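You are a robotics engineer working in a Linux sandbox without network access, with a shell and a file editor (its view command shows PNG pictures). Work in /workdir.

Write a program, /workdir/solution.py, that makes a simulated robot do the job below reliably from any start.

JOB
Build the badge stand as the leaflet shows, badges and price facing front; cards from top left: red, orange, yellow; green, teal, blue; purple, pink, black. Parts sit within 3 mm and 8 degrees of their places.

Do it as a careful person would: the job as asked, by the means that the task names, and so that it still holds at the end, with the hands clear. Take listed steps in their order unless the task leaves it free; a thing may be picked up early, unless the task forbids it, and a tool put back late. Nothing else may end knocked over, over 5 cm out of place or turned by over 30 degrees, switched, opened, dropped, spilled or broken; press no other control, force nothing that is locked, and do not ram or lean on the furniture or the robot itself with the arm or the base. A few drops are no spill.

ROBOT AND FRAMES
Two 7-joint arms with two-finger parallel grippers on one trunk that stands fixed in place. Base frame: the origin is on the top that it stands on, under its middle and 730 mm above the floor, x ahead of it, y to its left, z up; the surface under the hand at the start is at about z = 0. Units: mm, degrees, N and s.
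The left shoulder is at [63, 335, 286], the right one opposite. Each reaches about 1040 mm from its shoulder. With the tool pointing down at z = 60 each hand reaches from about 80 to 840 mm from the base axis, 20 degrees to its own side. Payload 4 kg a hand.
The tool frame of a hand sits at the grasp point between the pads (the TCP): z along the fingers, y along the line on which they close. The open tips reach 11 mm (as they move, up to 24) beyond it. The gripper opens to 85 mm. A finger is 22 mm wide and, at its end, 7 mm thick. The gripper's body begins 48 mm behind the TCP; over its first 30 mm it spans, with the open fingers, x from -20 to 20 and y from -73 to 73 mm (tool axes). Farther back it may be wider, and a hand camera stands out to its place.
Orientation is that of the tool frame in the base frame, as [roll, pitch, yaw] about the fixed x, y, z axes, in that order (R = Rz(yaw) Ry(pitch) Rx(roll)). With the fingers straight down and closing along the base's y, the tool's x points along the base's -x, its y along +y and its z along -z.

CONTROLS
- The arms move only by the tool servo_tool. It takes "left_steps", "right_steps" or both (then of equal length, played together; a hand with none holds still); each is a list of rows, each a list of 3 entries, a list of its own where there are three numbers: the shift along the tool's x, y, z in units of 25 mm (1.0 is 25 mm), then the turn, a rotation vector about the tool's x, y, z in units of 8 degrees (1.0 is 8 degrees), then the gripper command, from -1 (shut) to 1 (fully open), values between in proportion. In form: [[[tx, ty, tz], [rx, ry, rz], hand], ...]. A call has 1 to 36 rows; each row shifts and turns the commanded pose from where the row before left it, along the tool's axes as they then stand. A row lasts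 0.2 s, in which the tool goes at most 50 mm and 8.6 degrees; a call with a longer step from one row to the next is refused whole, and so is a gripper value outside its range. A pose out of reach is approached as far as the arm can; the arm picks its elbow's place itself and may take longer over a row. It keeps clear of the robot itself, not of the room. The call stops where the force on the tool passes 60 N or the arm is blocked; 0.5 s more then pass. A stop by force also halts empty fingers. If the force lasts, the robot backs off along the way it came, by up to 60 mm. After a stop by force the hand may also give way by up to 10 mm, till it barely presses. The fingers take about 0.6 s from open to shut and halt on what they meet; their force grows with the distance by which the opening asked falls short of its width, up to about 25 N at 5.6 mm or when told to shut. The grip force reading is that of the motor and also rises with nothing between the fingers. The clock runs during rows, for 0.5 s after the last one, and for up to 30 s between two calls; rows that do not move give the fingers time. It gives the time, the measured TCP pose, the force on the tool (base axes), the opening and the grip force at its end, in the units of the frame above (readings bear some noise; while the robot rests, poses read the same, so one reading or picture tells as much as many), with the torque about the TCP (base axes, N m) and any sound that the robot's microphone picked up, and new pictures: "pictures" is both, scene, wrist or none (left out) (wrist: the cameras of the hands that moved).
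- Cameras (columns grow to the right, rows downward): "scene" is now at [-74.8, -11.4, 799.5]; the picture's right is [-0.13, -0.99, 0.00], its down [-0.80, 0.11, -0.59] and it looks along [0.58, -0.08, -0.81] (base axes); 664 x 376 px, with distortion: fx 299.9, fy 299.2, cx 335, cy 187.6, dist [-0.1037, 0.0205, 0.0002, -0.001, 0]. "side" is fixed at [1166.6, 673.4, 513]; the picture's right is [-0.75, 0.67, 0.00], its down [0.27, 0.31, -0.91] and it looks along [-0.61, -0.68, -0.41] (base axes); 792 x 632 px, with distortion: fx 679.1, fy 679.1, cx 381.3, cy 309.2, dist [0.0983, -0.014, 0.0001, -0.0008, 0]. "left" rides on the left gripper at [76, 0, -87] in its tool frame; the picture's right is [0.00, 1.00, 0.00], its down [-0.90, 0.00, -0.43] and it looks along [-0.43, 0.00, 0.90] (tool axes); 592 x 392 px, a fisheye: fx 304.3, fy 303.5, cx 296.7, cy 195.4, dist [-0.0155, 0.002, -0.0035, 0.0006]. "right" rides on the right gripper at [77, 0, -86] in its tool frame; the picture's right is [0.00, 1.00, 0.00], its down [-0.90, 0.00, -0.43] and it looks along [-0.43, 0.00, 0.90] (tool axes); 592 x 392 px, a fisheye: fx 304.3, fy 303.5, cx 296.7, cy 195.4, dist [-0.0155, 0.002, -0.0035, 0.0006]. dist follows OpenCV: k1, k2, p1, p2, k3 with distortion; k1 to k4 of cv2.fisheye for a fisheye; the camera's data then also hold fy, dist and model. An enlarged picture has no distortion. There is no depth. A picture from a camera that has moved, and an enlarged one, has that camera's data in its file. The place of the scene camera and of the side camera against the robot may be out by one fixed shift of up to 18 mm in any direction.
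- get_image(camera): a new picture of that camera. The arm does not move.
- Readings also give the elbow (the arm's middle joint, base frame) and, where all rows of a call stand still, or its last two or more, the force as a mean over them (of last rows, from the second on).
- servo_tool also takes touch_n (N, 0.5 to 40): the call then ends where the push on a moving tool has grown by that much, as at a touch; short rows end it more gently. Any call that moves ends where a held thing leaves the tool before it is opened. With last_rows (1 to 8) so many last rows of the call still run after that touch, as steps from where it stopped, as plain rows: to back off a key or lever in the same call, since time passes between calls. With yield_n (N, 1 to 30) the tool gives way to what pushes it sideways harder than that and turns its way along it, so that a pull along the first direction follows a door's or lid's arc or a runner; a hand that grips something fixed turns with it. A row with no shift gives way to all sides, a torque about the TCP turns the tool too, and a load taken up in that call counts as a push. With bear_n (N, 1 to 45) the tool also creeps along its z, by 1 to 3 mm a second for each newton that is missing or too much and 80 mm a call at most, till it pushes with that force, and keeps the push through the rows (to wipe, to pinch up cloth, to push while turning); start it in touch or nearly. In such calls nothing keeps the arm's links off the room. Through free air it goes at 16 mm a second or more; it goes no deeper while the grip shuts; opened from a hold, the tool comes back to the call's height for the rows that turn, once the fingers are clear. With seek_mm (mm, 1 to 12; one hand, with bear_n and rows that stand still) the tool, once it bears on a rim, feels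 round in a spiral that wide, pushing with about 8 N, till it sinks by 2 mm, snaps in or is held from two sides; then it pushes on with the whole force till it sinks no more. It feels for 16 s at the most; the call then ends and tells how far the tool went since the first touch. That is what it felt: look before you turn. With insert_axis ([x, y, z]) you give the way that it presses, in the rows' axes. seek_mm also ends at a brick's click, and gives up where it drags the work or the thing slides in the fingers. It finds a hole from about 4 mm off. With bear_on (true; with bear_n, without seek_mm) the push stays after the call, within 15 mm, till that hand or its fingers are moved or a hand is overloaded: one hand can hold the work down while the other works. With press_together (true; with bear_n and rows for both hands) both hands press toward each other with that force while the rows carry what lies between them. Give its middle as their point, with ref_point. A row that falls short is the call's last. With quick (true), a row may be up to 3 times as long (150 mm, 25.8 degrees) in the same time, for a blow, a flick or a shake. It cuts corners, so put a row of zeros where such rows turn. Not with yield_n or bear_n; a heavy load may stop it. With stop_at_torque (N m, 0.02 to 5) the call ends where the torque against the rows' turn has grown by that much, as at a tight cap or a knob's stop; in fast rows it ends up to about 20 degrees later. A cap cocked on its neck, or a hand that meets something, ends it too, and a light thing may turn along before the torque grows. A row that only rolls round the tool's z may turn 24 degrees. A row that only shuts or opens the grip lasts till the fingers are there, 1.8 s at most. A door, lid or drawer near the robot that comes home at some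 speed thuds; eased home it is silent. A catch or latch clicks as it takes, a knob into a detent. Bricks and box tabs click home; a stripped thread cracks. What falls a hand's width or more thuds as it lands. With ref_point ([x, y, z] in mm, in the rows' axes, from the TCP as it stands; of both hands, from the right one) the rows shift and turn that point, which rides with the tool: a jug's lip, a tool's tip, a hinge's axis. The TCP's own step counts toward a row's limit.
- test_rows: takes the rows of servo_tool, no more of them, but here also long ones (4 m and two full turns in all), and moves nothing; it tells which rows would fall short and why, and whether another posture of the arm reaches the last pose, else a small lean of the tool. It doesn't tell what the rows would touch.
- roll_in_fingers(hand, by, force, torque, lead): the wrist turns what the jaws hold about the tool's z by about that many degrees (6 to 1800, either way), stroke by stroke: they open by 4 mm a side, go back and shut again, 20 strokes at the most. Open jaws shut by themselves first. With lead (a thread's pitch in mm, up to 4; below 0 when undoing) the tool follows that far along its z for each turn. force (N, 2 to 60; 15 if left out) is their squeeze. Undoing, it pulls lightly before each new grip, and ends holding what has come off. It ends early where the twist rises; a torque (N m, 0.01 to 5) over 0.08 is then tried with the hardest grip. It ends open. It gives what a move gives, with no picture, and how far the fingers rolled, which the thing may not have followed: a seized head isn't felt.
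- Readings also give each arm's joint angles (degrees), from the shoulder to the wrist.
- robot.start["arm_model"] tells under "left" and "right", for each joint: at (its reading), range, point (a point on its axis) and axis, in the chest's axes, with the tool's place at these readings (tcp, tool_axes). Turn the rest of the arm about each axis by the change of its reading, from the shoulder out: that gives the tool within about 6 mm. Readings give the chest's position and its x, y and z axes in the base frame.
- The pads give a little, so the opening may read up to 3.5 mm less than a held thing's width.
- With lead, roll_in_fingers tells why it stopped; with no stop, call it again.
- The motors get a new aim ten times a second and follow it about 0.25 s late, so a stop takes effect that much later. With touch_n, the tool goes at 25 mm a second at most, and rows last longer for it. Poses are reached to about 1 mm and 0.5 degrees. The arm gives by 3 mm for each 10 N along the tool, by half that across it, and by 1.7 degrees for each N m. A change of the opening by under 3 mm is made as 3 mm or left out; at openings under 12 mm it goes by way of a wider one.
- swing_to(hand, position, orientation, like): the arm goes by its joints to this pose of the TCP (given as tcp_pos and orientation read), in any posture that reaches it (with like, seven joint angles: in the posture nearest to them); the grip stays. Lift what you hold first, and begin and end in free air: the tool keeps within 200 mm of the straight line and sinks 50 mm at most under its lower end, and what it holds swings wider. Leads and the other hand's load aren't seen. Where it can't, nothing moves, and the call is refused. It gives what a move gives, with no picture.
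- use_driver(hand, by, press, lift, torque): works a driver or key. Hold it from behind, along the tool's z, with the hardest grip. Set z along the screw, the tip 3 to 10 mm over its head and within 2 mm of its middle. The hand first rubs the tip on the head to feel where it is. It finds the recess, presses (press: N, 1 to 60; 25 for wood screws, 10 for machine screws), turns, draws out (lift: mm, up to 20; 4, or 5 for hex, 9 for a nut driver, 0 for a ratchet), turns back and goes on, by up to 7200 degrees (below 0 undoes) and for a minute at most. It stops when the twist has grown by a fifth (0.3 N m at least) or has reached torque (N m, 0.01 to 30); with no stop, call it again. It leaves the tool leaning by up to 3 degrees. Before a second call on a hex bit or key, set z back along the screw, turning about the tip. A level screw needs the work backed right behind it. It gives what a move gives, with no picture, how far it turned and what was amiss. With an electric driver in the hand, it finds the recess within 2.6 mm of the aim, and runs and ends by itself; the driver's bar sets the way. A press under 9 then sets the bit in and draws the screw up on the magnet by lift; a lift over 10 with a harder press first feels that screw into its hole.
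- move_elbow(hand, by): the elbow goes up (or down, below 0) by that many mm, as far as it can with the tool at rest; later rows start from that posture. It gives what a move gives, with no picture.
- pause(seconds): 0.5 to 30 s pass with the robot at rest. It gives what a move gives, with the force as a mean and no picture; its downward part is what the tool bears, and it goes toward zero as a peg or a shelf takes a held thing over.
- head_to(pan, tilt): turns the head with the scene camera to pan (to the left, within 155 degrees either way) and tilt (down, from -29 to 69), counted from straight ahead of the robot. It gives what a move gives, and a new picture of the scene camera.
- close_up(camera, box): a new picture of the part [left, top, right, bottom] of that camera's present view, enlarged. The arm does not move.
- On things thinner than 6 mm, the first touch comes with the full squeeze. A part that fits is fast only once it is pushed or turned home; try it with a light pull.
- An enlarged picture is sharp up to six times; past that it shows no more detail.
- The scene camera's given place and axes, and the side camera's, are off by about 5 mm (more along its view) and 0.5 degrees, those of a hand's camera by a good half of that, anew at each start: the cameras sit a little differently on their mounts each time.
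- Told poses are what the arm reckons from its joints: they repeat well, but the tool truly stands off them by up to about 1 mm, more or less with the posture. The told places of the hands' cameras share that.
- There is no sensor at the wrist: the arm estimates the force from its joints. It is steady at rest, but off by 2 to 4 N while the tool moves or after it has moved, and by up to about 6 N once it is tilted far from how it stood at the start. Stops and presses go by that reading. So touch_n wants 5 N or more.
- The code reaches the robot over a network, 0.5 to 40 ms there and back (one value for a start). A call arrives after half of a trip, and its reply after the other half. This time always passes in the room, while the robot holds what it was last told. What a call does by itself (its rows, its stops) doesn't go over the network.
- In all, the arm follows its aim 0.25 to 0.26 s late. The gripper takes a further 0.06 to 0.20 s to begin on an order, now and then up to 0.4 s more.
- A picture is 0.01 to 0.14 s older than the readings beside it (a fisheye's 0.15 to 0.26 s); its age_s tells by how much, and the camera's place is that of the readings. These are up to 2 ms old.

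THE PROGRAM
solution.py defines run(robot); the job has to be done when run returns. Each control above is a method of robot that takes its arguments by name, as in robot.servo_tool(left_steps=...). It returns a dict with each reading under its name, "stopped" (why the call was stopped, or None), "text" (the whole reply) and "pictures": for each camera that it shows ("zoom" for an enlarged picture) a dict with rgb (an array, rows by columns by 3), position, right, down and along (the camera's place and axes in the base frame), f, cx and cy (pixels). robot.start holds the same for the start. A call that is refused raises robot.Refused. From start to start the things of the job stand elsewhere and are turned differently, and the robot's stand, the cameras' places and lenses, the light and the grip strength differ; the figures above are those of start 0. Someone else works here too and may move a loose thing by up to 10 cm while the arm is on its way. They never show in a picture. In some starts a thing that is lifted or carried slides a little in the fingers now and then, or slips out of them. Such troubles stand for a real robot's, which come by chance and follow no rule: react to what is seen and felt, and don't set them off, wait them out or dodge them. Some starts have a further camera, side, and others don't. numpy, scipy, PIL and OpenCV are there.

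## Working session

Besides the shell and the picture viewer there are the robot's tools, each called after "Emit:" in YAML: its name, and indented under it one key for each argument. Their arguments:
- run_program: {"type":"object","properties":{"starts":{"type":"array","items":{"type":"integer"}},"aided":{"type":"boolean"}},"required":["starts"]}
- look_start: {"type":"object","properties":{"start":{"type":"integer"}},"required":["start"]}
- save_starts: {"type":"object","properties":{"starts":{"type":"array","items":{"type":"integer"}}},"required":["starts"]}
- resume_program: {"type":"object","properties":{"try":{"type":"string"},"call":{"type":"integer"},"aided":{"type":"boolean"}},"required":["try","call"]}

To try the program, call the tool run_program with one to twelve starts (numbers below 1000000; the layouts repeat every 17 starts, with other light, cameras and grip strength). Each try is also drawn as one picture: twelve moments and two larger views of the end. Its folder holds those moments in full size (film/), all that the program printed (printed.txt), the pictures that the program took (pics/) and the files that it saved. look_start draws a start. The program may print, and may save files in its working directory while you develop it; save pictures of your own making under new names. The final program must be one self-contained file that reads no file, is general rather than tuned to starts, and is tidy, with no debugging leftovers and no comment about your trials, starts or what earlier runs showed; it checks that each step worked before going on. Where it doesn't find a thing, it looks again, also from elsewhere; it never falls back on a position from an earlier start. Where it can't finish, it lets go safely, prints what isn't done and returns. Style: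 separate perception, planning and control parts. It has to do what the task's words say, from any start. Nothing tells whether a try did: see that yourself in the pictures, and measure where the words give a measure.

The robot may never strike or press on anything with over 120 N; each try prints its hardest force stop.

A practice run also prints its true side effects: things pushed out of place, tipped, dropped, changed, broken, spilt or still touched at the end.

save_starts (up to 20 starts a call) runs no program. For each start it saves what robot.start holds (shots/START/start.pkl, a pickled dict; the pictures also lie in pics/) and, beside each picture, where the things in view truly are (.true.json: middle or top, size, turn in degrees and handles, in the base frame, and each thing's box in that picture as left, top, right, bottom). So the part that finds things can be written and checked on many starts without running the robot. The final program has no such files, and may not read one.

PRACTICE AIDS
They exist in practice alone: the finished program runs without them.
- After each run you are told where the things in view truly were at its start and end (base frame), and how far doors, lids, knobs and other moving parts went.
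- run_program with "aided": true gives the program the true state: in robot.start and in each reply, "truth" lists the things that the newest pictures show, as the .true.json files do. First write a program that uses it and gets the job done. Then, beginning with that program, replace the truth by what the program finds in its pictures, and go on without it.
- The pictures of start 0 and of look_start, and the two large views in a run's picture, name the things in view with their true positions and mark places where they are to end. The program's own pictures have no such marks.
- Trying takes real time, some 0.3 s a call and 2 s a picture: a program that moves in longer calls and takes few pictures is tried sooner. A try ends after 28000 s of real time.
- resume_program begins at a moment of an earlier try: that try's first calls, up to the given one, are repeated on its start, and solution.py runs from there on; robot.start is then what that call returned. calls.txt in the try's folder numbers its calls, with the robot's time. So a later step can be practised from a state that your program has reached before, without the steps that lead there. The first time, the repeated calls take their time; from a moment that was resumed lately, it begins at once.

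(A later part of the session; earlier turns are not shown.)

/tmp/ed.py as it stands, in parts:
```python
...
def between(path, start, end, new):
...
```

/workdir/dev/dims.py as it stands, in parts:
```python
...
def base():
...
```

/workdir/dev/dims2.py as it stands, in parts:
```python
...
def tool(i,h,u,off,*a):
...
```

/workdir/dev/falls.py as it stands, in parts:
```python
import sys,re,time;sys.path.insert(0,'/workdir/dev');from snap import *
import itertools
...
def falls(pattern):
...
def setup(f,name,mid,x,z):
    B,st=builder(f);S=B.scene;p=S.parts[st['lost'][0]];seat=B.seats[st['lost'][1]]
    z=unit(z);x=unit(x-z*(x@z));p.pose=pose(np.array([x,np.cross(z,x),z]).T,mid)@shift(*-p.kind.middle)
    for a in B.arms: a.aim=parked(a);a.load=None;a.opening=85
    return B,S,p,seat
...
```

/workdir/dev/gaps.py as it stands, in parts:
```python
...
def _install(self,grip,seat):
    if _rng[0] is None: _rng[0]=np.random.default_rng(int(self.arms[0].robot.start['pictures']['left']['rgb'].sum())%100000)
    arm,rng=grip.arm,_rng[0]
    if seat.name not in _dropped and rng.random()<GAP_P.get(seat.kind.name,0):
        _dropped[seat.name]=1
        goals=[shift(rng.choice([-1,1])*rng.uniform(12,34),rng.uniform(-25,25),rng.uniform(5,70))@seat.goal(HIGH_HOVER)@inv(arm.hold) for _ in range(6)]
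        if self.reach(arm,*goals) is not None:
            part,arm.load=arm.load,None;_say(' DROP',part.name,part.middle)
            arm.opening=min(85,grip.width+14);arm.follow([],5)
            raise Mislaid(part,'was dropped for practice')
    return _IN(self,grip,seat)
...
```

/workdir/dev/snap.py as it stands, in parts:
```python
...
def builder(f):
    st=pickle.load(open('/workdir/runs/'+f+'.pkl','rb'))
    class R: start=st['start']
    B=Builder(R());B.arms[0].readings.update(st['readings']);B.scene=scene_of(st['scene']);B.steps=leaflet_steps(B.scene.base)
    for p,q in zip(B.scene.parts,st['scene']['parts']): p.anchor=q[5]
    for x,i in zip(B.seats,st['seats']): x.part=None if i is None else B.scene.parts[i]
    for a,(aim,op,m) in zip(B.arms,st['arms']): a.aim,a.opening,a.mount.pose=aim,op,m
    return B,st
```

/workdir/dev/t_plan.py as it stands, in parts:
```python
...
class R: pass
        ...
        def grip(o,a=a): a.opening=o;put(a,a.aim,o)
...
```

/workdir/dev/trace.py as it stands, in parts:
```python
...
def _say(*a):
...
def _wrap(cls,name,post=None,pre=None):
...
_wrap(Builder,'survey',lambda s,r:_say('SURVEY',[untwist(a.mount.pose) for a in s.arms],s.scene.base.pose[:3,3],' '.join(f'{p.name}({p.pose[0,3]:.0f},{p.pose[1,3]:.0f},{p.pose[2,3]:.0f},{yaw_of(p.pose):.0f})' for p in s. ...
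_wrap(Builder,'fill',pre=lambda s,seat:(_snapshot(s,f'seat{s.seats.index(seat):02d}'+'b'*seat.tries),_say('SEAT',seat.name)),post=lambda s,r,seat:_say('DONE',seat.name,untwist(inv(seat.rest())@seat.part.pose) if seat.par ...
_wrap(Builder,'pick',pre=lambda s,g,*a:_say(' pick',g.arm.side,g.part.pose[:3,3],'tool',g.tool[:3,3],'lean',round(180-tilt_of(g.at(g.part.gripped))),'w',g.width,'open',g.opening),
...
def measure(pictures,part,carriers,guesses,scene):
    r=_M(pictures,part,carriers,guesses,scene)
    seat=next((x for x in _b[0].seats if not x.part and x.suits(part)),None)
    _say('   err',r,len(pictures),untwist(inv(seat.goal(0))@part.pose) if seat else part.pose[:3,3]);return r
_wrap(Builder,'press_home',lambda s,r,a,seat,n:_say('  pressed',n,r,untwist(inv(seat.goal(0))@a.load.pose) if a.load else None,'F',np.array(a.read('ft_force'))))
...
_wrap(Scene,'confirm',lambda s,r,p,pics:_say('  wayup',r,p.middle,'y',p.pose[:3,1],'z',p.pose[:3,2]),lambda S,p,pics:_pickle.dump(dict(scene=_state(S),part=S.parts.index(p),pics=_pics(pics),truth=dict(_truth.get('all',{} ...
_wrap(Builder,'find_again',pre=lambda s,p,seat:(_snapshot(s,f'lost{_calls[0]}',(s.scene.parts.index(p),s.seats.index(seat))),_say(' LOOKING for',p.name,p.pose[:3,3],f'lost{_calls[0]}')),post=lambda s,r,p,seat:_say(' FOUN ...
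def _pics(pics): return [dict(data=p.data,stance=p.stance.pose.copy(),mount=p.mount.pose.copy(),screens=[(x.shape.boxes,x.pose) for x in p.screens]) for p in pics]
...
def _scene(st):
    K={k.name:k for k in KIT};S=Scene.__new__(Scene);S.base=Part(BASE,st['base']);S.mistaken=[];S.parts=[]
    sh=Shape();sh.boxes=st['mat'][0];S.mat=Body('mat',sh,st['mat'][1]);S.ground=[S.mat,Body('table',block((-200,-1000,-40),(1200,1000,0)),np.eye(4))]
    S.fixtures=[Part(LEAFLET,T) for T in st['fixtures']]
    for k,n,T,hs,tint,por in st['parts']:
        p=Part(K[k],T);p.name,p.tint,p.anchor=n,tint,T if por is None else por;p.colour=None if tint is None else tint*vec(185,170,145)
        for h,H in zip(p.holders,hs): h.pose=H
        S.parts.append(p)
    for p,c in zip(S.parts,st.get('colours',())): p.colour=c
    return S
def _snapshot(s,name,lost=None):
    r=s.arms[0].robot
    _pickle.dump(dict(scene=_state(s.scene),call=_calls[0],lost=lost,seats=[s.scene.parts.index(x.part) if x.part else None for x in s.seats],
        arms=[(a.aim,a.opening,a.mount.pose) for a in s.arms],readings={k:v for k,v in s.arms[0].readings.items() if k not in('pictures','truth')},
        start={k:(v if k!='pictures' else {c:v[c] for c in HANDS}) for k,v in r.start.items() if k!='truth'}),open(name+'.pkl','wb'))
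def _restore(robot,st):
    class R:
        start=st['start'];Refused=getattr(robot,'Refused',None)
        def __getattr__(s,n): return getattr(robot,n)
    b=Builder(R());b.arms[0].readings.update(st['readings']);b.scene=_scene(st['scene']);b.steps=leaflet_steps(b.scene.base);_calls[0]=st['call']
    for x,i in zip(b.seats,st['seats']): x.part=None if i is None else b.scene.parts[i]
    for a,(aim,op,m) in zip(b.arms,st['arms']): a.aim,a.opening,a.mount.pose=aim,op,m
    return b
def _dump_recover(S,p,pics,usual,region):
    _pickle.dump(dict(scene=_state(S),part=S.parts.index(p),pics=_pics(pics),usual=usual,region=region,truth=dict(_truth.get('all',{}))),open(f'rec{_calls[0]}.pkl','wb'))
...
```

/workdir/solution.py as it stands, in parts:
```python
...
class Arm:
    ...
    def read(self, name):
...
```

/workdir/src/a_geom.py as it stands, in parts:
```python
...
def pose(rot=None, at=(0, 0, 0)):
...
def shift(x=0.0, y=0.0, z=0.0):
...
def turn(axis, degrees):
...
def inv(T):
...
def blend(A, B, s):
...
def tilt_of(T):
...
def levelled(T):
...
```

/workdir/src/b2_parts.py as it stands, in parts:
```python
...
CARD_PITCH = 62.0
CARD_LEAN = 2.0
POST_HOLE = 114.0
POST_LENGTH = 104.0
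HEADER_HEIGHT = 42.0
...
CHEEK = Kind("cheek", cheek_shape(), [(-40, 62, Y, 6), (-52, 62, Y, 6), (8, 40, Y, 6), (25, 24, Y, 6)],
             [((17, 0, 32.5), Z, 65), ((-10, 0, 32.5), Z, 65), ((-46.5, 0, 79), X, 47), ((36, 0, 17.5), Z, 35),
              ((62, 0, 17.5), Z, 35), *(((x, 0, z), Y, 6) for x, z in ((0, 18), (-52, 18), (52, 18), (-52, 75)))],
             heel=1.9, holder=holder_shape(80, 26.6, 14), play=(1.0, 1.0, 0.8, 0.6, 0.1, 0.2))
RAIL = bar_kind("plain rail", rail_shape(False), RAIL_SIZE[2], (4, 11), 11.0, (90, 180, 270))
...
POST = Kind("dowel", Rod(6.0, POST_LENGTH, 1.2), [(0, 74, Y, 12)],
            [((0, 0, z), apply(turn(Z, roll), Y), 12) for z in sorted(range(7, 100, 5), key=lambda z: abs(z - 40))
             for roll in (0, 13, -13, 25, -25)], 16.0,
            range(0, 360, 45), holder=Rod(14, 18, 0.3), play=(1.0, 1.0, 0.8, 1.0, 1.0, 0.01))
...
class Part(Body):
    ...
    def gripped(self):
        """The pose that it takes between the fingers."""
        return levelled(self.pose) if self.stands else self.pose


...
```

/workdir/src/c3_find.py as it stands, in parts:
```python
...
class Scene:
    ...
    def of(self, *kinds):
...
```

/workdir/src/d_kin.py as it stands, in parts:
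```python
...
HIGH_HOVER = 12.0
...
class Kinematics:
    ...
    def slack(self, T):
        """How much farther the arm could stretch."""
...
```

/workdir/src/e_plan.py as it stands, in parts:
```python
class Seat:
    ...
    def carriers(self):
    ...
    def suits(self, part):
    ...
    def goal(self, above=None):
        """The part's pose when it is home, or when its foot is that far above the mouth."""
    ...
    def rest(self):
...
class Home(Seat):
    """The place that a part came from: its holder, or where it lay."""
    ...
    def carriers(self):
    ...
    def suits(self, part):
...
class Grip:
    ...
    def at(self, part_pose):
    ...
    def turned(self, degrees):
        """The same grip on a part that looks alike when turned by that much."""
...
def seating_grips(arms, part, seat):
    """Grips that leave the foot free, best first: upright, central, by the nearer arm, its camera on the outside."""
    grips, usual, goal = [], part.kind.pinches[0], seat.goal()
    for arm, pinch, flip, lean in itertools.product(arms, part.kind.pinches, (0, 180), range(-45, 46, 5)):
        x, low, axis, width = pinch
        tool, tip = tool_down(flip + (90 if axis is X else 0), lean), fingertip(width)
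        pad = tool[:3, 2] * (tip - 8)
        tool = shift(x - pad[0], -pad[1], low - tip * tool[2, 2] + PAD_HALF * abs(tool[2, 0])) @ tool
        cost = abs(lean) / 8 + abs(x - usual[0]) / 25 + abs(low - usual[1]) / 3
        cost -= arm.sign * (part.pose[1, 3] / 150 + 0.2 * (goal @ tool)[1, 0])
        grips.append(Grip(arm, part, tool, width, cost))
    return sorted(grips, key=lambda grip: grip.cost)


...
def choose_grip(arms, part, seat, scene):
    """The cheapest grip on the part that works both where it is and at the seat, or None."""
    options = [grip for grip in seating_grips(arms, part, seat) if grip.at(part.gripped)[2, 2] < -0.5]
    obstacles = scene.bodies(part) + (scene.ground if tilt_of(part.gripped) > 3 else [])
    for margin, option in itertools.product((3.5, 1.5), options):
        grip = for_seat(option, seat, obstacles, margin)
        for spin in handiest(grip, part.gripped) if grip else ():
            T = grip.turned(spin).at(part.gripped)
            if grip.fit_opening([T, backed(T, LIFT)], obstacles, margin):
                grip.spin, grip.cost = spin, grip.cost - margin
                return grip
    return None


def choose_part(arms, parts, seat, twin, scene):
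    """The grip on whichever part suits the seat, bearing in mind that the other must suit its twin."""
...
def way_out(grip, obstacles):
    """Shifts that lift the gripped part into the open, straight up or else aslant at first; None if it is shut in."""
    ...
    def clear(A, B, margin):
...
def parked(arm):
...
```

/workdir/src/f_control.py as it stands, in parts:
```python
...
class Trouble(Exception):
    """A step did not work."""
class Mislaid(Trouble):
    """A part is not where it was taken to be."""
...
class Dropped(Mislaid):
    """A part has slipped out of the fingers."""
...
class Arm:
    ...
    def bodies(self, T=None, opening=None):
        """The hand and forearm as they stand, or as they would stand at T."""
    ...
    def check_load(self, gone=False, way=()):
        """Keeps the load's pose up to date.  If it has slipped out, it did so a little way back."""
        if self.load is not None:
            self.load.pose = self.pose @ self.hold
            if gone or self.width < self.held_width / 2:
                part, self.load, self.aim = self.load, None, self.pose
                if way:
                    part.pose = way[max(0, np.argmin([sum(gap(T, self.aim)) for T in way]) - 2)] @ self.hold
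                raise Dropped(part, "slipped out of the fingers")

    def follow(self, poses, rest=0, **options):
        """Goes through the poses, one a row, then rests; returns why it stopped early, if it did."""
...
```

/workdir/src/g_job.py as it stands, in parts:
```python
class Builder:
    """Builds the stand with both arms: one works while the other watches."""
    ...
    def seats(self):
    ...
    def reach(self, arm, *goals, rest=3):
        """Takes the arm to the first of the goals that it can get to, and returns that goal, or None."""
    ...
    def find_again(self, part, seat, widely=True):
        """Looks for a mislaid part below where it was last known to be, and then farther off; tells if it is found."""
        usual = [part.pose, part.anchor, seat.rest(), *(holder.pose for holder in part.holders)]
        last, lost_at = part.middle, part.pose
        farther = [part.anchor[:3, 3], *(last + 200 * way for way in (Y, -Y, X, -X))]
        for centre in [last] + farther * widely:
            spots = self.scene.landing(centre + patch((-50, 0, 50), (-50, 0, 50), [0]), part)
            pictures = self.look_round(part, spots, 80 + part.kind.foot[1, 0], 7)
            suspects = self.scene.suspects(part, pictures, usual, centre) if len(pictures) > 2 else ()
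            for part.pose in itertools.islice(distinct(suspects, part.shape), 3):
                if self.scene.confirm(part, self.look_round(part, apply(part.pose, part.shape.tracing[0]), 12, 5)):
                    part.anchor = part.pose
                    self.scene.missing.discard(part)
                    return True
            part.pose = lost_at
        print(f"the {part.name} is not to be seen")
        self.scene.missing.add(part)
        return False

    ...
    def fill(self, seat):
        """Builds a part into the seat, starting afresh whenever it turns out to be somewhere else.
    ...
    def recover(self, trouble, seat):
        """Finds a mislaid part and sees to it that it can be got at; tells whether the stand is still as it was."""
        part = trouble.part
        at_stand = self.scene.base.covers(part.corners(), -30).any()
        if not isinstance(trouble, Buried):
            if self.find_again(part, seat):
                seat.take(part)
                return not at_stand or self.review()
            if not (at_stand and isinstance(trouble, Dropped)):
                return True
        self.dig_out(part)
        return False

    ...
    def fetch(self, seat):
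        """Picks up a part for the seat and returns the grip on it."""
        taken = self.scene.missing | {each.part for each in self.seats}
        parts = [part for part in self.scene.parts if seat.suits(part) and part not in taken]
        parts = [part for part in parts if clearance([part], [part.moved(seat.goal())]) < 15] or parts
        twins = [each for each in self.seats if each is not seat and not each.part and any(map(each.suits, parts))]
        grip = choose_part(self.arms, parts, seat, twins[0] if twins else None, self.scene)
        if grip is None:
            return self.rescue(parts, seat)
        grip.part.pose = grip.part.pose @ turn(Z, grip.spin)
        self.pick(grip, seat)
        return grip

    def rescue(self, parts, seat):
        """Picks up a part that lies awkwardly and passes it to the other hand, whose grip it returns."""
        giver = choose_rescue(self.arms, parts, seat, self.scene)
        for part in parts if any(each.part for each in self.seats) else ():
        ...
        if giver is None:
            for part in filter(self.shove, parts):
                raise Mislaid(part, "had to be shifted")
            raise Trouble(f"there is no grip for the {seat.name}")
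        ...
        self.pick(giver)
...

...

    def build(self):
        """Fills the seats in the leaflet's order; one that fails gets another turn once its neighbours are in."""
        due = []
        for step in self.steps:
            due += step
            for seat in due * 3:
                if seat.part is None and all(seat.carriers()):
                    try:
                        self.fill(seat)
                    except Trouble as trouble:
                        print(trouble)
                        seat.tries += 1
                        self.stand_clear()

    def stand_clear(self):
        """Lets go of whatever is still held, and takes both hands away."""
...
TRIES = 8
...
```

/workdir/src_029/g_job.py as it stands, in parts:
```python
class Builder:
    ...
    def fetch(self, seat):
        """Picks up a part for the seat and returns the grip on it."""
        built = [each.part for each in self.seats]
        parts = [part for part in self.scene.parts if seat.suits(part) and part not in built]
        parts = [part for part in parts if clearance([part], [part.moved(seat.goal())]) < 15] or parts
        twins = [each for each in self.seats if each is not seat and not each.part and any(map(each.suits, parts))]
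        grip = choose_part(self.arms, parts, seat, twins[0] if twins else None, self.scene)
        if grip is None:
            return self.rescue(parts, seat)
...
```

```bash
cd /workdir; grep -n "def blend" -A4 src/a_geom.py; python3 - <<'E'
import sys;sys.path.insert(0,'/workdir/dev');from ed import *
f='src/g_job.py'
sub(f,'''        print(f"the {part.name} is not to be seen")
        self.scene.missing.add(part)
''','''        self.scene.missing.add(part)
''',1)
sub(f,'''            if not (at_stand and isinstance(trouble, Dropped)):
                return True
''','''            seat.tries += 2
            if not (at_stand and isinstance(trouble, Dropped)):
                raise Trouble(f"the {part.name} is not to be seen")
''',1)
sub(f,'''        taken = self.scene.missing | {each.part for each in self.seats}
        parts = [part for part in self.scene.parts if seat.suits(part) and part not in taken]
''','''        built = [each.part for each in self.seats]
        spare = [part for part in self.scene.parts if seat.suits(part) and part not in built]
        parts = [part for part in spare if part not in self.scene.missing]
        if not parts:
            raise Mislaid(spare[0], "is still missing")
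''',1)
between(f,'    def build(self):','    def stand_clear(','''    def build(self):
        """Fills the seats in the leaflet's order; one that fails has another turn after its step, or after the next."""
        turns = {seat: number for number, step in enumerate(self.steps) for seat in step}
        while due := [seat for seat in turns if seat.part is None and seat.tries < TRIES and all(seat.carriers())]:
            seat = min(due, key=turns.get)
            try:
                self.fill(seat)
            except Trouble as trouble:
                print(trouble)
                seat.tries += 1
                turns[seat] = math.ceil(turns[seat]) + 0.5
                self.stand_clear()

''')
sub('src/b2_parts.py','''        """The pose that it takes between the fingers."""
        return levelled(self.pose) if self.stands else self.pose
''','''        """The pose that it takes between the fingers, which straighten it as far as its slot allows."""
        share = SLOT_PLAY / max(tilt_of(self.pose), SLOT_PLAY) if self.stands else 0
        return blend(self.pose, levelled(self.pose), share)
''',1)
sub('src/b2_parts.py','''CARD_LEAN = 2.0
''','''CARD_LEAN = 2.0
SLOT_PLAY = 4.5
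''',1)
# dev
f='dev/trace.py'
sub(f,"""_wrap(Builder,'fill',pre=lambda s,seat:(_snapshot(s,f'seat{s.seats.index(seat):02d}'+'b'*seat.tries),_say('SEAT',seat.name)),""","""_cur=[None]
def _ix(s,seat): return s.seats.index(seat) if seat in s.seats else -1-s.scene.parts.index(seat.owner)
_wrap(Builder,'fetch',pre=lambda s,seat:_cur.__setitem__(0,seat));_wrap(Builder,'dig_out',pre=lambda s,p:_say('DIG',p.name),post=lambda s,r,p:_say('DUG',p.name))
_wrap(Builder,'fill',pre=lambda s,seat:seat.part or (_snapshot(s,f'seat{_ix(s,seat):02d}_{_calls[0]}'),_say('SEAT' if seat in s.seats else 'HOME',seat.name)),""",1)
sub(f,"""    seat=next((x for x in _b[0].seats if not x.part and x.suits(part)),None)
""","""    seat=_cur[0] if _cur[0] and _cur[0].suits(part) and all(_cur[0].carriers()) else None
""",1)
sub(f,"""pre=lambda s,p,seat:(_snapshot(s,f'lost{_calls[0]}',(s.scene.parts.index(p),s.seats.index(seat))),""","""pre=lambda s,p,seat,**k:(_snapshot(s,f'lost{_calls[0]}',(s.scene.parts.index(p),_ix(s,seat))),""",1)
sub(f,"""post=lambda s,r,p,seat:_say(' FOUND',p.name,""","""post=lambda s,r,p,seat,**k:_say(' FOUND' if r else ' UNSEEN',p.name,""",1)
sub(f,"""S.mistaken=[];S.parts=[]""","""S.mistaken=[];S.parts=[];S.missing=set()""",1)
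sub(f,"""call=_calls[0],lost=lost,""","""call=_calls[0],lost=lost,homes=[h.goal() for h in s.homes.values()],""",1)
sub(f,"""    return b
def _dump_recover""","""    for p,T in zip(b.scene.parts,st.get('homes') or [p.pose for p in b.scene.parts]):
        at,p.pose=p.pose,T;b.homes[p]=Home(p);p.pose=at
    return b
def _dump_recover""",1)
sub('dev/rec.py',"S.mistaken=[];S.parts=[]","S.mistaken=[];S.parts=[];S.missing=set()",1)
sub('dev/snap.py',"    return B,st","""    for p,T in zip(B.scene.parts,st.get('homes') or [p.pose for p in B.scene.parts]):
        at,p.pose=p.pose,T;B.homes[p]=Home(p);p.pose=at
    return B,st""",1)
sub('dev/falls.py',"seat=B.seats[st['lost'][1]]","seat=B.seats[st['lost'][1]] if st['lost'][1]>=0 else B.homes[p]",1)
sub('dev/gaps.py',"raise Mislaid(","raise Dropped(",1);sub('dev/drops.py',"raise Mislaid(","raise Dropped(",1)
sub('dev/gaps.py',"if seat.name not in _dropped and","if seat in self.seats and len(_dropped)<GAP_N and seat.name not in _dropped and",1)
sub('dev/gaps.py',"GAP_P={","GAP_N=1\nGAP_P={",1)
E
cat > /tmp/c.py <<'E'
import sys;sys.path.insert(0,'/workdir/dev');from falls import *
# offline: can every built part be taken back home, in reverse order?
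for run in sys.argv[1:]:
    B0,_=builder(run+'/seat00');B,st=builder(run+'/seat16')
    for p,q in zip(B.scene.parts,B0.scene.parts):
        for h in p.holders:
            if abs((inv(h.pose)@q.pose)[0,0]+1)<.2: h.pose=h.pose@turn(Z,180)
        at,p.pose=p.pose,q.pose;B.homes[p]=Home(p);p.pose=at
    for a in B.arms: a.aim=parked(a);a.load=None;a.opening=85
    for seat in B.seats[::-1]:
        if not seat.part: continue
        p,seat.part=seat.part,None;t=time.time()
        g=choose_grip(B.arms,p,B.homes[p],B.scene)
        print(run,seat.name,g and (g.arm.side,g.tool[:3,3].round(),round(180-tilt_of(g.at(p.gripped))),g.opening,g.spin,way_out(g.turned(g.spin),B.scene.bodies(p)) if not p.stands else ''),f'{time.time()-t:.0f}s',flush=True)
        p.pose=B.homes[p].rest()
E
ls runs/029_start65 | grep seat | tr '\n' ' '; python3 /tmp/c.py 029_start65 029_start66
```

```text
76:def blend(A, B, s):
77-    return A @ twist(untwist(inv(A) @ B) * s)
78-
79-
80-def raised(T, by):
seat00.pkl seat01.pkl seat02.pkl seat03.pkl seat04.pkl seat05.pkl seat06.pkl seat07.pkl seat08.pkl seat09.pkl seat10.pkl seat11.pkl seat12.pkl seat13.pkl seat14.pkl seat15.pkl seat16.pkl seat17.pkl 029_start65 right dowel ('left', array([ 0.,  0., 98.]), 0, 23.0, 270, '') 0s
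029_start65 left dowel ('left', array([ 0.,  0., 98.]), 0, 27.0, 270, '') 0s
029_start65 black card ('left', array([ 0.,  0., 83.]), 2, 12.5, 0, '') 0s
029_start65 pink card ('left', array([ 0.,  0., 83.]), 2, 16.5, 0, '') 0s
029_start65 purple card ('right', array([ 0.,  0., 83.]), 1, 16.5, 0, '') 0s
029_start65 blue card ('left', array([ 0.,  0., 83.]), 2, 16.5, 0, '') 0s
029_start65 teal card ('left', array([ 0.,  0., 83.]), 2, 16.5, 0, '') 0s
029_start65 green card ('left', array([ 0.,  0., 83.]), 1, 12.5, 0, '') 0s
029_start65 yellow card ('left', array([ 0.,  0., 83.]), 2, 16.5, 0, '') 0s
029_start65 orange card ('left', array([ 0.,  0., 83.]), 2, 16.5, 0, '') 0s
029_start65 red card ('left', array([ 0.,  0., 83.]), 1, 16.5, 0, '') 0s
029_start65 top rail ('left', array([ 0.,  0., 28.]), 0, 37.0, 180, [array([ 0.,  0., 22.])]) 0s
029_start65 middle rail ('left', array([-76.,   0.,  28.]), 0, 30.0, 180, [array([ 0.,  0., 22.]), array([ 0.,  0., 57.])]) 1s
029_start65 low rail ('left', array([ 0.,  0., 28.]), 0, 37.0, 180, [array([ 0.,  0., 22.])]) 0s
029_start65 right cheek ('left', array([-40.,   0.,  86.]), 0, 21.0, 0, '') 0s
029_start65 left cheek ('left', array([-40.,   0.,  86.]), 0, 21.0, 0, '') 0s
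029_start66 right dowel ('left', array([-1.,  0., 99.]), 5, 27.0, 270, '') 0s
029_start66 left dowel ('left', array([-1.,  0., 99.]), 5, 23.0, 270, '') 0s
029_start66 black card ('left', array([ 0.,  0., 83.]), 2, 16.5, 0, '') 0s
029_start66 pink card ('left', array([ 0.,  0., 83.]), 2, 12.5, 0, '') 0s
029_start66 purple card ('right', array([-1.,  0., 84.]), 5, 16.5, 0, '') 0s
029_start66 blue card ('left', array([ 0.,  0., 83.]), 0, 9.5, 0, '') 0s
029_start66 teal card ('left', array([ 0.,  0., 83.]), 2, 12.5, 0, '') 0s
029_start66 green card ('left', array([ 0.,  0., 83.]), 1, 12.5, 0, '') 0s
029_start66 yellow card ('left', array([ 0.,  0., 83.]), 2, 16.5, 0, '') 0s
029_start66 orange card ('left', array([ 0.,  0., 83.]), 2, 16.5, 0, '') 0s
029_start66 red card ('left', array([ 0.,  0., 83.]), 2, 16.5, 0, '') 0s
029_start66 top rail ('right', array([ 0.,  0., 28.]), 0, 37.0, 0, [array([ 0.,  0., 22.])]) 0s
029_start66 middle rail ('right', array([66.,  0., 28.]), 1, 37.0, 180, [array([ 0.,  0., 22.])]) 1s
029_start66 low rail ('right', array([ 0.,  0., 28.]), 0, 33.0, 0, [array([ 0.,  0., 22.])]) 0s
029_start66 right cheek ('left', array([-58.,   0.,  89.]), 20, 21.0, 0, '') 0s
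029_start66 left cheek ('left', array([-63.,   0.,  88.]), 40, 21.0, 0, '') 0s
```

```bash
cd /workdir; python3 - <<'E'
import sys;sys.path.insert(0,'/workdir/dev');from ed import *
sub('src/b2_parts.py','SLOT_PLAY = 4.5','STRAIGHTENING = 3.0',1)
sub('src/b2_parts.py','''which straighten it as far as its slot allows."""
        share = SLOT_PLAY / max(tilt_of(self.pose), SLOT_PLAY) if self.stands else 0''','''which straighten a standing part by a few degrees."""
        share = STRAIGHTENING / max(tilt_of(self.pose), STRAIGHTENING) if self.stands else 0''',1)
sub('src/e_plan.py','cost -= arm.sign * (part.pose[1, 3] / 150 + 0.2','cost -= arm.sign * ((part.pose + goal)[1, 3] / 150 + 0.2',1)
open('dev/gaps.py','w').write('''

# dev only: let one part fall beside its seat, into the stand
_rng=[None];_victim=[]
_IN=Builder.install
def _install(self,grip,seat):
    if _rng[0] is None:
        _rng[0]=np.random.default_rng(int(self.arms[0].robot.start['pictures']['left']['rgb'].sum())%100000)
        _victim.append(self.seats[_rng[0].choice(GAP_SEATS)])
    arm,rng=grip.arm,_rng[0]
    if seat in _victim:
        _victim.clear();way=1 if seat.goal()[0,3]-self.scene.base.pose[0,3]<-30 else -1 if seat.goal()[0,3]-self.scene.base.pose[0,3]>30 else rng.choice([-1,1])
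        goals=[shift(way*rng.uniform(16,30),rng.uniform(-25,25)-(0.3*seat.goal()[1,3] if seat.kind is POST else 0),rng.uniform(5,70))@seat.goal(HIGH_HOVER)@inv(arm.hold) for _ in range(9)]
        if self.reach(arm,*goals) is not None:
            part,arm.load=arm.load,None;_say(' DROP',part.name,part.middle)
            arm.opening=min(85,grip.width+14);arm.follow([],5)
            raise Dropped(part,'was dropped for practice')
    return _IN(self,grip,seat)
Builder.install=_install
GAP_SEATS=[5,6,7,8,9,10,11,12]
''')
E
cat dev/t_plan.py | head -50; cat > /tmp/d.py <<'E'
import sys;sys.path.insert(0,'/workdir/dev');from falls import *
for run in sys.argv[1:]:
    B,_=builder(run+'/seat00');out=[]
    for a in B.arms: a.aim=parked(a);a.load=None;a.opening=85
    for seat in B.seats:
        built=[s.part for s in B.seats]
        parts=[p for p in B.scene.parts if seat.suits(p) and p not in built]
        twins=[s for s in B.seats if s is not seat and not s.part and any(map(s.suits,parts))]
        g=choose_part(B.arms,parts,seat,twins[0] if twins else None,B.scene)
        out.append(f"{seat.name[:9]}:{g.arm.side[0]}{g.tool[0,3]:.0f}/{180-tilt_of(g.at(g.part.gripped)):.0f}/{g.opening:.0f}/{min(g.arm.kin.slack(g.turned(g.spin).at(g.part.gripped)),g.arm.kin.slack(g.at(seat.goal()))):.0f}")
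        seat.part=g.part;g.part.pose=seat.rest()
    print(run,*out)
E
python3 /tmp/d.py 029_start64 029_start65 029_start66 029_start67 029_start68 022_start58 022_start60 022_start62
```

```text
import pickle,sys,time,json,numpy as np,glob
sys.path.insert(0,'dev');from viz import *
g=load(*ALL);globals().update(g)
np.set_printoptions(suppress=True,precision=1,linewidth=200)
class R: pass
def world(st):
    r=R();r.start=pickle.load(open(f'shots/{st}/start.pkl','rb'));b=Builder(r)
    things={}
    for f in glob.glob(f'shots/{st}/pics/*.true.json'):
        for t in json.load(open(f))['things']: things[(t['name'],tuple(t['centre']))]=t
    dx=[t for t in things.values() if 'cheek' in t['name']][0]['centre'][0]-725
    S=Scene.__new__(Scene);S.base=Part(BASE,upright(569+dx,15,29,0));S.parts=[];S.fixtures=[Part(LEAFLET,upright(385+min(dx,0)*.7,-100,3,88)@turn(X,-29))]
    S.mat=Body('mat',block((-165,-380,0),(165,380,9)),shift(595+dx,0));S.ground=[S.mat,Body('table',block((-200,-1000,-40),(1200,1000,0)),np.eye(4))]
    for t in things.values():
        n=t['name'];k=CHEEK if 'cheek' in n else RAIL if 'plain' in n else DRILLED if 'drill' in n else POST if 'dowel' in n else HEADER if 'header' in n else SLATE if 'slate' in n else CARD if 'card' in n else None
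        if k is None: continue
        p=Part(k,upright(t['centre'][0]-3*(k is CARD),t['centre'][1],t['foot_top_z'][0],-90 if k is CHEEK else t['yaw']))
        if k is CARD:p.name=n.replace(' badge','')
        S.parts.append(p)
    for n,x,y in(('pink',563,320),('black',613,320),('red',563,220),('orange',663,220),('green',613,220),('teal',513,220),('purple',463,220),('yellow',463,320),('blue',513,320)):
        if not any(p.name==n+' card' for p in S.parts): p=Part(CARD,upright(x-3+dx,y,9,90));p.name=n+' card';S.parts.append(p)
    b.scene=S;b.steps=leaflet_steps(S.base);fake(b);return b
def put(a,T,w=85):
    a.aim=T;a.readings[a.side+'_tcp_pos']=T[:3,3];a.readings[a.side+'_orientation']=Rotation.from_matrix(T[:3,:3]).as_euler('xyz',degrees=True);a.readings[a.side+'_elbow']=a.kin.elbow(T);a.readings[a.side+'_gripper_width']=w
def fake(b):
    for a in b.arms:
        put(a,parked(a))
        def mv(path,rest=0,a=a,**k):
            if path: put(a,path[-1],a.width if a.load else a.opening);a.tops=max(T[2,3] for T in path);a.check_load()
        def clasp(w,d,a=a): put(a,a.aim,w);return True
        def grip(o,a=a): a.opening=o;put(a,a.aim,o)
        a.move=a.journey=mv;a.clasp=clasp;a.grip=grip;a.swing=lambda T,a=a:(print('SWING'),put(a,T,a.width))
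    b.sight=lambda *a:True;g['measure']=lambda *a:True;b.close_ups=lambda *a:[]
    lu=b.line_up
    def line(arm,seat,L,n):
        r=lu(arm,seat,L,n);b.look=' '.join(f'{(T@CAMERA_MOUNT)[:3,3]-seat.goal()[:3,3]}' for i,T in enumerate(L.spent));return r
    b.line_up=line
    def press(arm,seat,n):
        o=b.other(arm);hd=lambda T:round(math.degrees(math.atan2(-T[1,0],-T[0,0])))
        b.note=f'{arm.side:6s} tool={inv(arm.hold)[:3,3]} lean={180-tilt_of(arm.aim):.0f} hd={hd(arm.aim)} | {b.look}'
        arm.move([seat.goal()@inv(arm.hold)]);return True
    b.press_home=press
if __name__=='__main__':
  for st in map(int,sys.argv[1:]):
    b=world(st);S=b.scene;print('start',st,S.lacking())
    for seat in b.seats:
        t=time.time()
        try: b.fill(seat);print(f'{seat.name:12s}',b.note,f'{time.time()-t:.1f}')
        except Trouble as e: print(seat.name,'TROUBLE',e);import traceback;traceback.print_exc(-5);print([(a.aim,a.load) for a in b.arms]);break
029_start64 left chee:r-34/20/21/27 right che:l-40/0/21/34 low rail:r0/2/37/80 middle ra:r0/1/37/112 top rail:r0/1/37/141 red card:l0/1/16/89 orange ca:l0/1/16/102 yellow ca:l0/1/16/154 green car:l0/1/16/64 teal card:l0/1/16/98 blue card:l0/1/16/126 purple ca:l0/1/16/35 pink card:l0/1/16/67 black car:l0/1/16/95 left dowe:l0/0/27/53 right dow:l0/0/27/48 header:r-4/15/37/23 price sla:l0/0/85/60
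029_start65 left chee:r-40/0/21/26 right che:l-40/0/21/93 low rail:r0/1/37/120 middle ra:r-20/1/30/162 top rail:r0/0/37/178 red card:l0/1/16/137 orange ca:l0/1/16/161 yellow ca:l0/1/16/206 green car:l0/1/16/114 teal card:l0/1/16/149 blue card:l0/1/16/180 purple ca:l0/1/16/88 pink card:l0/1/16/121 black car:l0/1/16/150 left dowe:l0/0/27/108 right dow:l0/0/27/107 header:r0/0/37/140 price sla:l0/0/85/116
029_start66 left chee:l-52/45/21/10 right che:l-58/20/21/11 low rail:r-66/2/37/20 middle ra:r0/1/37/74 top rail:r0/1/37/105 red card:l0/1/16/55 orange ca:l0/1/16/57 yellow ca:l0/1/16/116 green car:l0/1/16/28 teal card:l0/1/16/59 blue card:l0/1/16/87 purple ca:l3/10/16/26 pink card:l0/1/16/28 black car:l0/1/16/54 left dowe:l0/5/27/36 right dow:l0/5/27/31 header:r0/0/37/71 price sla:l0/0/85/20
029_start67 left chee:r-34/20/21/28 right che:l-40/0/21/37 low rail:r0/1/37/79 middle ra:r0/1/37/112 top rail:r0/2/37/141 red card:l0/1/16/92 orange ca:l0/1/16/104 yellow ca:l0/1/16/157 green car:l0/1/16/67 teal card:l0/1/16/100 blue card:l0/1/16/129 purple ca:l0/1/16/38 pink card:l0/1/16/70 black car:l0/1/16/97 left dowe:l0/0/27/51 right dow:l0/0/27/55 header:r0/0/37/105 price sla:l0/0/85/63
029_start68 left chee:r-34/20/21/30 right che:l-40/0/21/35 low rail:r0/2/37/82 middle ra:r0/1/37/115 top rail:r0/0/37/144 red card:l0/1/16/90 orange ca:l0/1/16/103 yellow ca:l0/1/16/155 green car:l0/1/16/65 teal card:l0/1/16/98 blue card:l0/1/16/127 purple ca:l0/1/16/37 pink card:l0/1/16/68 black car:l0/1/16/96 left dowe:l0/0/27/54 right dow:l0/0/27/50 header:r0/0/37/108 price sla:l0/0/85/61
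022_start58 left chee:r-34/20/21/29 right che:l-40/0/21/36 low rail:r0/1/37/80 middle ra:l20/3/30/137 top rail:r0/0/37/142 red card:l0/1/16/92 orange ca:l0/1/16/103 yellow ca:l0/1/16/156 green car:l0/1/16/66 teal card:l0/1/16/100 blue card:l0/1/16/128 purple ca:l0/1/16/38 pink card:l0/1/16/70 black car:l0/1/16/97 left dowe:l0/0/27/54 right dow:l0/0/27/50 header:r0/1/37/106 price sla:l0/0/85/62
022_start60 left chee:r-34/20/21/30 right che:l-40/0/21/35 low rail:r0/2/37/82 middle ra:r-45/1/30/139 top rail:r0/1/37/144 red card:l0/1/16/91 orange ca:l0/1/16/103 yellow ca:l0/1/16/155 green car:l0/1/16/65 teal card:l0/1/16/99 blue card:l0/1/16/127 purple ca:l0/1/16/37 pink card:l0/1/16/68 black car:l0/1/16/96 left dowe:l0/0/27/53 right dow:l0/0/27/49 header:r0/1/37/108 price sla:l0/0/85/61
022_start62 left chee:r-34/20/21/28 right che:l-40/0/21/41 low rail:r0/0/33/80 middle ra:r0/1/37/113 top rail:r0/1/37/142 red card:l0/1/16/96 orange ca:l0/1/16/109 yellow ca:l0/1/16/161 green car:l0/1/16/71 teal card:l0/1/16/104 blue card:l0/1/16/133 purple ca:l0/1/16/42 pink card:l0/1/16/74 black car:l0/1/16/102 left dowe:l0/0/27/60 right dow:l0/0/27/56 header:r0/0/37/106 price sla:l0/0/85/67
```

```bash
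cd /workdir; grep -a " pick " runs/029_start66/trace.txt | head -3; grep -a " pick " runs/017_start49/trace.txt | head -2; cat > /tmp/e.py <<'E'
import sys;sys.path.insert(0,'/workdir/dev');from falls import *
B,st=builder('029_start66/seat00')
for a in B.arms: a.aim=parked(a);a.load=None;a.opening=85
for p in B.scene.of(CHEEK):
  for seat in B.seats[:2]:
    for arm in B.arms:
        g=choose_grip([arm],p,seat,B.scene)
        print(p.pose[:3,3],seat.name,arm.side,g and (g.tool[:3,3],round(180-tilt_of(g.at(p.gripped))),round(g.cost,2),arm.kin.slack(g.turned(g.spin).at(p.gripped)),arm.kin.slack(g.at(seat.goal()))))
B,st=builder('029_start66/seat03');p=[q for q in B.scene.of(RAIL) if q.pose[1,3]<-300][0]
for a in B.arms: a.aim=parked(a);a.load=None;a.opening=85
for i in range(4):
    g=choose_grip(B.arms,p,B.seats[3],B.scene);T=g.turned(g.spin).at(p.gripped);print(g.tool[:3,3],round(180-tilt_of(T)),g.arm.kin.slack(T),g.opening);p.foiled.append(T)
E
python3 /tmp/e.py
```

```text
[46 t=137]  pick left [775.01 -45.65   8.94] tool [-51.61   0.    87.05] lean 45 w 6 open 21.0
[69 t=194]  pick left [774.74 124.31   9.39] tool [-45.62   0.    88.71] lean 20 w 6 open 21.0
[93 t=244]  pick right [ 624.75 -268.03    9.25] tool [ 0.    0.   28.28] lean 1 w 22.0 open 37.0
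[45 t=131]  pick left [774.99 126.48   9.11] tool [-56.25   0.    88.44] lean 15 w 6 open 21.0
[68 t=185]  pick left [774.98 -43.5    8.79] tool [-62.56   0.    87.78] lean 40 w 6 open 21.0
[775.01 -45.65   8.94] left cheek left (array([-51.61,   0.  ,  87.05]), 45, np.float64(4.99), np.float64(10.08892588824176), np.float64(230.20807065721516))
[775.01 -45.65   8.94] left cheek right None
[775.01 -45.65   8.94] right cheek left None
[775.01 -45.65   8.94] right cheek right None
[774.74 124.31   9.39] left cheek left (array([-2.56,  0.  , 65.78]), 40, np.float64(10.48), np.float64(19.620981398060735), np.float64(189.12352963421893))
[774.74 124.31   9.39] left cheek right None
[774.74 124.31   9.39] right cheek left (array([-57.62,   0.  ,  88.71]), 20, np.float64(-0.1), np.float64(11.163292131147273), np.float64(274.97335775066824))
[774.74 124.31   9.39] right cheek right None
[-66.     0.    28.28] 2 20.400847073119508 37.0
[-74.58   0.    29.15] 5 38.74212466080644 37.0
[71.79 -0.   30.3 ] 15 95.0069190718225 37.0
[-64.58   0.    36.15] 5 48.15162301379826 37.0
```

```bash
cd /workdir; python3 - <<'E'
import sys;sys.path.insert(0,'/workdir/dev');from ed import *
s=open('src/e_plan.py').read()
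if '(3.5, 1.5)' in s: sub('src/e_plan.py','itertools.product((3.5, 1.5), options)','itertools.product((3.5, 1.2), options)',1)
if 'range(-45, 46, 5)' in s: sub('src/e_plan.py','range(-45, 46, 5)','range(-50, 51, 5)',1)
E
grep -n "3.5, 1.2\|range(-50" src/e_plan.py; python3 /tmp/d.py 029_start66 029_start64; dev/build.sh dev/trace.py dev/gaps.py; python3 -m pyflakes solution.py 2>/dev/null | head; python3 -c "import solution"
```

```text
187:    for arm, pinch, flip, lean in itertools.product(arms, part.kind.pinches, (0, 180), range(-50, 51, 5)):
218:    for margin, option in itertools.product((3.5, 1.2), options):
029_start66 left chee:l-52/45/21/10 right che:l-46/20/21/10 low rail:r-66/2/37/20 middle ra:r0/1/37/74 top rail:r0/1/37/105 red card:l0/1/16/55 orange ca:l0/1/16/57 yellow ca:l0/1/16/116 green car:l0/1/16/28 teal card:l0/1/16/59 blue card:l0/1/16/87 purple ca:l3/10/16/26 pink card:l0/1/16/28 black car:l0/1/16/54 left dowe:l0/5/27/36 right dow:l0/5/27/31 header:r0/0/37/71 price sla:l0/0/85/20
029_start64 left chee:r-34/20/21/27 right che:l-40/0/21/34 low rail:r0/2/37/80 middle ra:r0/1/37/112 top rail:r0/1/37/141 red card:l0/1/16/89 orange ca:l0/1/16/102 yellow ca:l0/1/16/154 green car:l0/1/16/64 teal card:l0/1/16/98 blue card:l0/1/16/126 purple ca:l0/1/16/35 pink card:l0/1/16/67 black car:l0/1/16/95 left dowe:l0/0/27/53 right dow:l0/0/27/48 header:r-4/15/37/23 price sla:l0/0/85/60
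```

Emit:
run_program:
  starts: [70,71,72]
  aided: true

```text
start 70: the program ran to its end; ended at 1497 s after 708 calls; force stops 0; side effects: none; picture: runs/030_start70/film.png
truly, at the start (base frame, mm): stepped cheek middle [725.0, -45.0, 57.0], turned 90.0 degrees; stepped cheek middle [725.0, 125.0, 57.0], turned 90.0 degrees; plain rail middle [575.0, -157.0, 20.0], turned 180.0 degrees; plain rail middle [575.0, -267.0, 20.0], turned 180.0 degrees; drilled rail middle [575.0, -212.0, 20.0], turned 180.0 degrees; dowel post middle [725.0, 255.0, 61.0], turned 90.0 degrees; dowel post middle [725.0, 325.0, 61.0], turned 90.0 degrees; header sign middle [575.0, -322.0, 30.0], turned 180.0 degrees; price slate middle [660.0, 320.0, 25.0], turned 90.0 degrees; red badge card middle [563.0, 220.0, 44.0], turned 90.0 degrees; orange badge card middle [663.0, 220.0, 44.0], turned 90.0 degrees; yellow badge card middle [463.0, 320.0, 44.0], turned 90.0 degrees; green badge card middle [613.0, 220.0, 44.0], turned 90.0 degrees; teal badge card middle [513.0, 220.0, 44.0], turned 90.0 degrees; blue badge card middle [513.0, 320.0, 44.0], turned 90.0 degrees; purple badge card middle [463.0, 220.0, 44.0], turned 90.0 degrees
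truly, at the end (base frame, mm): stepped cheek middle [559.0, -83.0, 66.0], turned 180.0 degrees; stepped cheek middle [560.0, 113.0, 66.0], turned 180.0 degrees; plain rail middle [605.0, 14.0, 53.0], turned 90.0 degrees; plain rail middle [559.0, 14.0, 83.0], turned 90.0 degrees; drilled rail middle [513.0, 15.0, 113.0], turned 90.0 degrees; dowel post middle [514.0, 129.0, 160.0], turned 90.0 degrees; dowel post middle [513.0, -99.0, 160.0], turned 90.0 degrees; header sign middle [514.0, 15.0, 217.0], turned -90.0 degrees; price slate middle [645.0, 15.0, 36.0], turned 90.0 degrees; red badge card middle [519.0, -48.0, 148.0], turned 90.0 degrees; orange badge card middle [519.0, 14.0, 148.0], turned 90.0 degrees; yellow badge card middle [519.0, 77.0, 148.0], turned 90.0 degrees; green badge card middle [565.0, -48.0, 118.0], turned 90.0 degrees; teal badge card middle [565.0, 14.0, 118.0], turned 90.0 degrees; blue badge card middle [565.0, 76.0, 118.0], turned 90.0 degrees; purple badge card middle [611.0, -48.0, 88.0], turned 90.0 degrees
the plain rail slipped out of the fingers
the pink card was dropped for practice
the pink card could not be passed on
the header slipped out of the fingers
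the stand is built

start 71: the program ran to its end; ended at 1258 s after 608 calls; force stops 0; side effects: none; picture: runs/030_start71/film.png
truly, at the start (base frame, mm): stepped cheek middle [725.0, -45.0, 57.0], turned 90.0 degrees; stepped cheek middle [725.0, 125.0, 57.0], turned 90.0 degrees; plain rail middle [575.0, -157.0, 20.0], turned 180.0 degrees; plain rail middle [575.0, -267.0, 20.0], turned 180.0 degrees; drilled rail middle [575.0, -212.0, 20.0], turned 180.0 degrees; dowel post middle [725.0, 255.0, 61.0], turned 90.0 degrees; dowel post middle [725.0, 325.0, 61.0], turned 90.0 degrees; header sign middle [575.0, -322.0, 30.0], turned 180.0 degrees; price slate middle [660.0, 320.0, 25.0], turned 90.0 degrees; red badge card middle [563.0, 220.0, 44.0], turned 90.0 degrees; orange badge card middle [663.0, 220.0, 44.0], turned 90.0 degrees; yellow badge card middle [463.0, 320.0, 44.0], turned 90.0 degrees; green badge card middle [613.0, 220.0, 44.0], turned 90.0 degrees; teal badge card middle [513.0, 220.0, 44.0], turned 90.0 degrees; blue badge card middle [513.0, 320.0, 44.0], turned 90.0 degrees; purple badge card middle [463.0, 220.0, 44.0], turned 90.0 degrees
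truly, at the end (base frame, mm): stepped cheek middle [560.0, -83.0, 66.0], turned 180.0 degrees; stepped cheek middle [561.0, 113.0, 66.0], turned 180.0 degrees; plain rail middle [606.0, 15.0, 53.0], turned 90.0 degrees; plain rail middle [560.0, 15.0, 83.0], turned 90.0 degrees; drilled rail middle [515.0, 15.0, 113.0], turned -90.0 degrees; dowel post middle [515.0, 129.0, 160.0], turned 90.0 degrees; dowel post middle [515.0, -99.0, 160.0], turned 90.0 degrees; header sign middle [516.0, 14.0, 217.0], turned -90.0 degrees; price slate middle [645.0, 14.0, 36.0], turned 90.0 degrees; red badge card middle [520.0, -47.0, 148.0], turned 90.0 degrees; orange badge card middle [520.0, 15.0, 148.0], turned 90.0 degrees; yellow badge card middle [521.0, 76.0, 148.0], turned 90.0 degrees; green badge card middle [566.0, -47.0, 118.0], turned 90.0 degrees; teal badge card middle [566.0, 16.0, 118.0], turned 90.0 degrees; blue badge card middle [566.0, 77.0, 118.0], turned 90.0 degrees; purple badge card middle [612.0, -46.0, 88.0], turned 90.0 degrees
the pink card was dropped for practice
the pink card could not be passed on
the stand is built

start 72: the program ran to its end; ended at 2181 s after 995 calls; force stops 0; side effects: none; picture: runs/030_start72/film.png
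truly, at the start (base frame, mm): stepped cheek middle [725.0, -45.0, 57.0], turned 90.0 degrees; stepped cheek middle [725.0, 125.0, 57.0], turned 90.0 degrees; plain rail middle [575.0, -157.0, 20.0], turned 180.0 degrees; plain rail middle [575.0, -267.0, 20.0], turned 180.0 degrees; drilled rail middle [575.0, -212.0, 20.0], turned 180.0 degrees; dowel post middle [725.0, 255.0, 61.0], turned 90.0 degrees; dowel post middle [725.0, 325.0, 61.0], turned 90.0 degrees; header sign middle [639.0, -325.0, 30.0], turned 7.0 degrees; price slate middle [660.0, 320.0, 25.0], turned 90.0 degrees; red badge card middle [563.0, 220.0, 44.0], turned 90.0 degrees; orange badge card middle [663.0, 220.0, 44.0], turned 90.0 degrees; yellow badge card middle [463.0, 320.0, 44.0], turned 90.0 degrees; green badge card middle [613.0, 220.0, 44.0], turned 90.0 degrees; teal badge card middle [513.0, 220.0, 44.0], turned 90.0 degrees; blue badge card middle [513.0, 320.0, 44.0], turned 90.0 degrees; purple badge card middle [463.0, 220.0, 44.0], turned 90.0 degrees
truly, at the end (base frame, mm): stepped cheek middle [560.0, -83.0, 66.0], turned 180.0 degrees; stepped cheek middle [560.0, 113.0, 66.0], turned 180.0 degrees; plain rail middle [560.0, 15.0, 83.0], turned -90.0 degrees; plain rail middle [606.0, 15.0, 53.0], turned 90.0 degrees; drilled rail middle [514.0, 14.0, 113.0], turned -90.0 degrees; dowel post middle [514.0, 128.0, 160.0], turned 89.0 degrees; dowel post middle [514.0, -100.0, 160.0], turned 90.0 degrees; header sign middle [514.0, 15.0, 217.0], turned 90.0 degrees; price slate middle [645.0, 14.0, 36.0], turned 90.0 degrees; red badge card middle [520.0, -47.0, 148.0], turned 90.0 degrees; orange badge card middle [520.0, 15.0, 148.0], turned 90.0 degrees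; yellow badge card middle [519.0, 76.0, 148.0], turned 90.0 degrees; green badge card middle [565.0, -46.0, 118.0], turned 90.0 degrees; teal badge card middle [565.0, 15.0, 118.0], turned 90.0 degrees; blue badge card middle [565.0, 77.0, 118.0], turned 90.0 degrees; purple badge card middle [611.0, -47.0, 88.0], turned 90.0 degrees
the plain rail slipped out of the fingers
the yellow card was dropped for practice
the yellow card lies too deep in the stand
the purple card slipped out of the fingers
the purple card slipped out of the fingers
the purple card slipped out of the fingers
the stand is built
```

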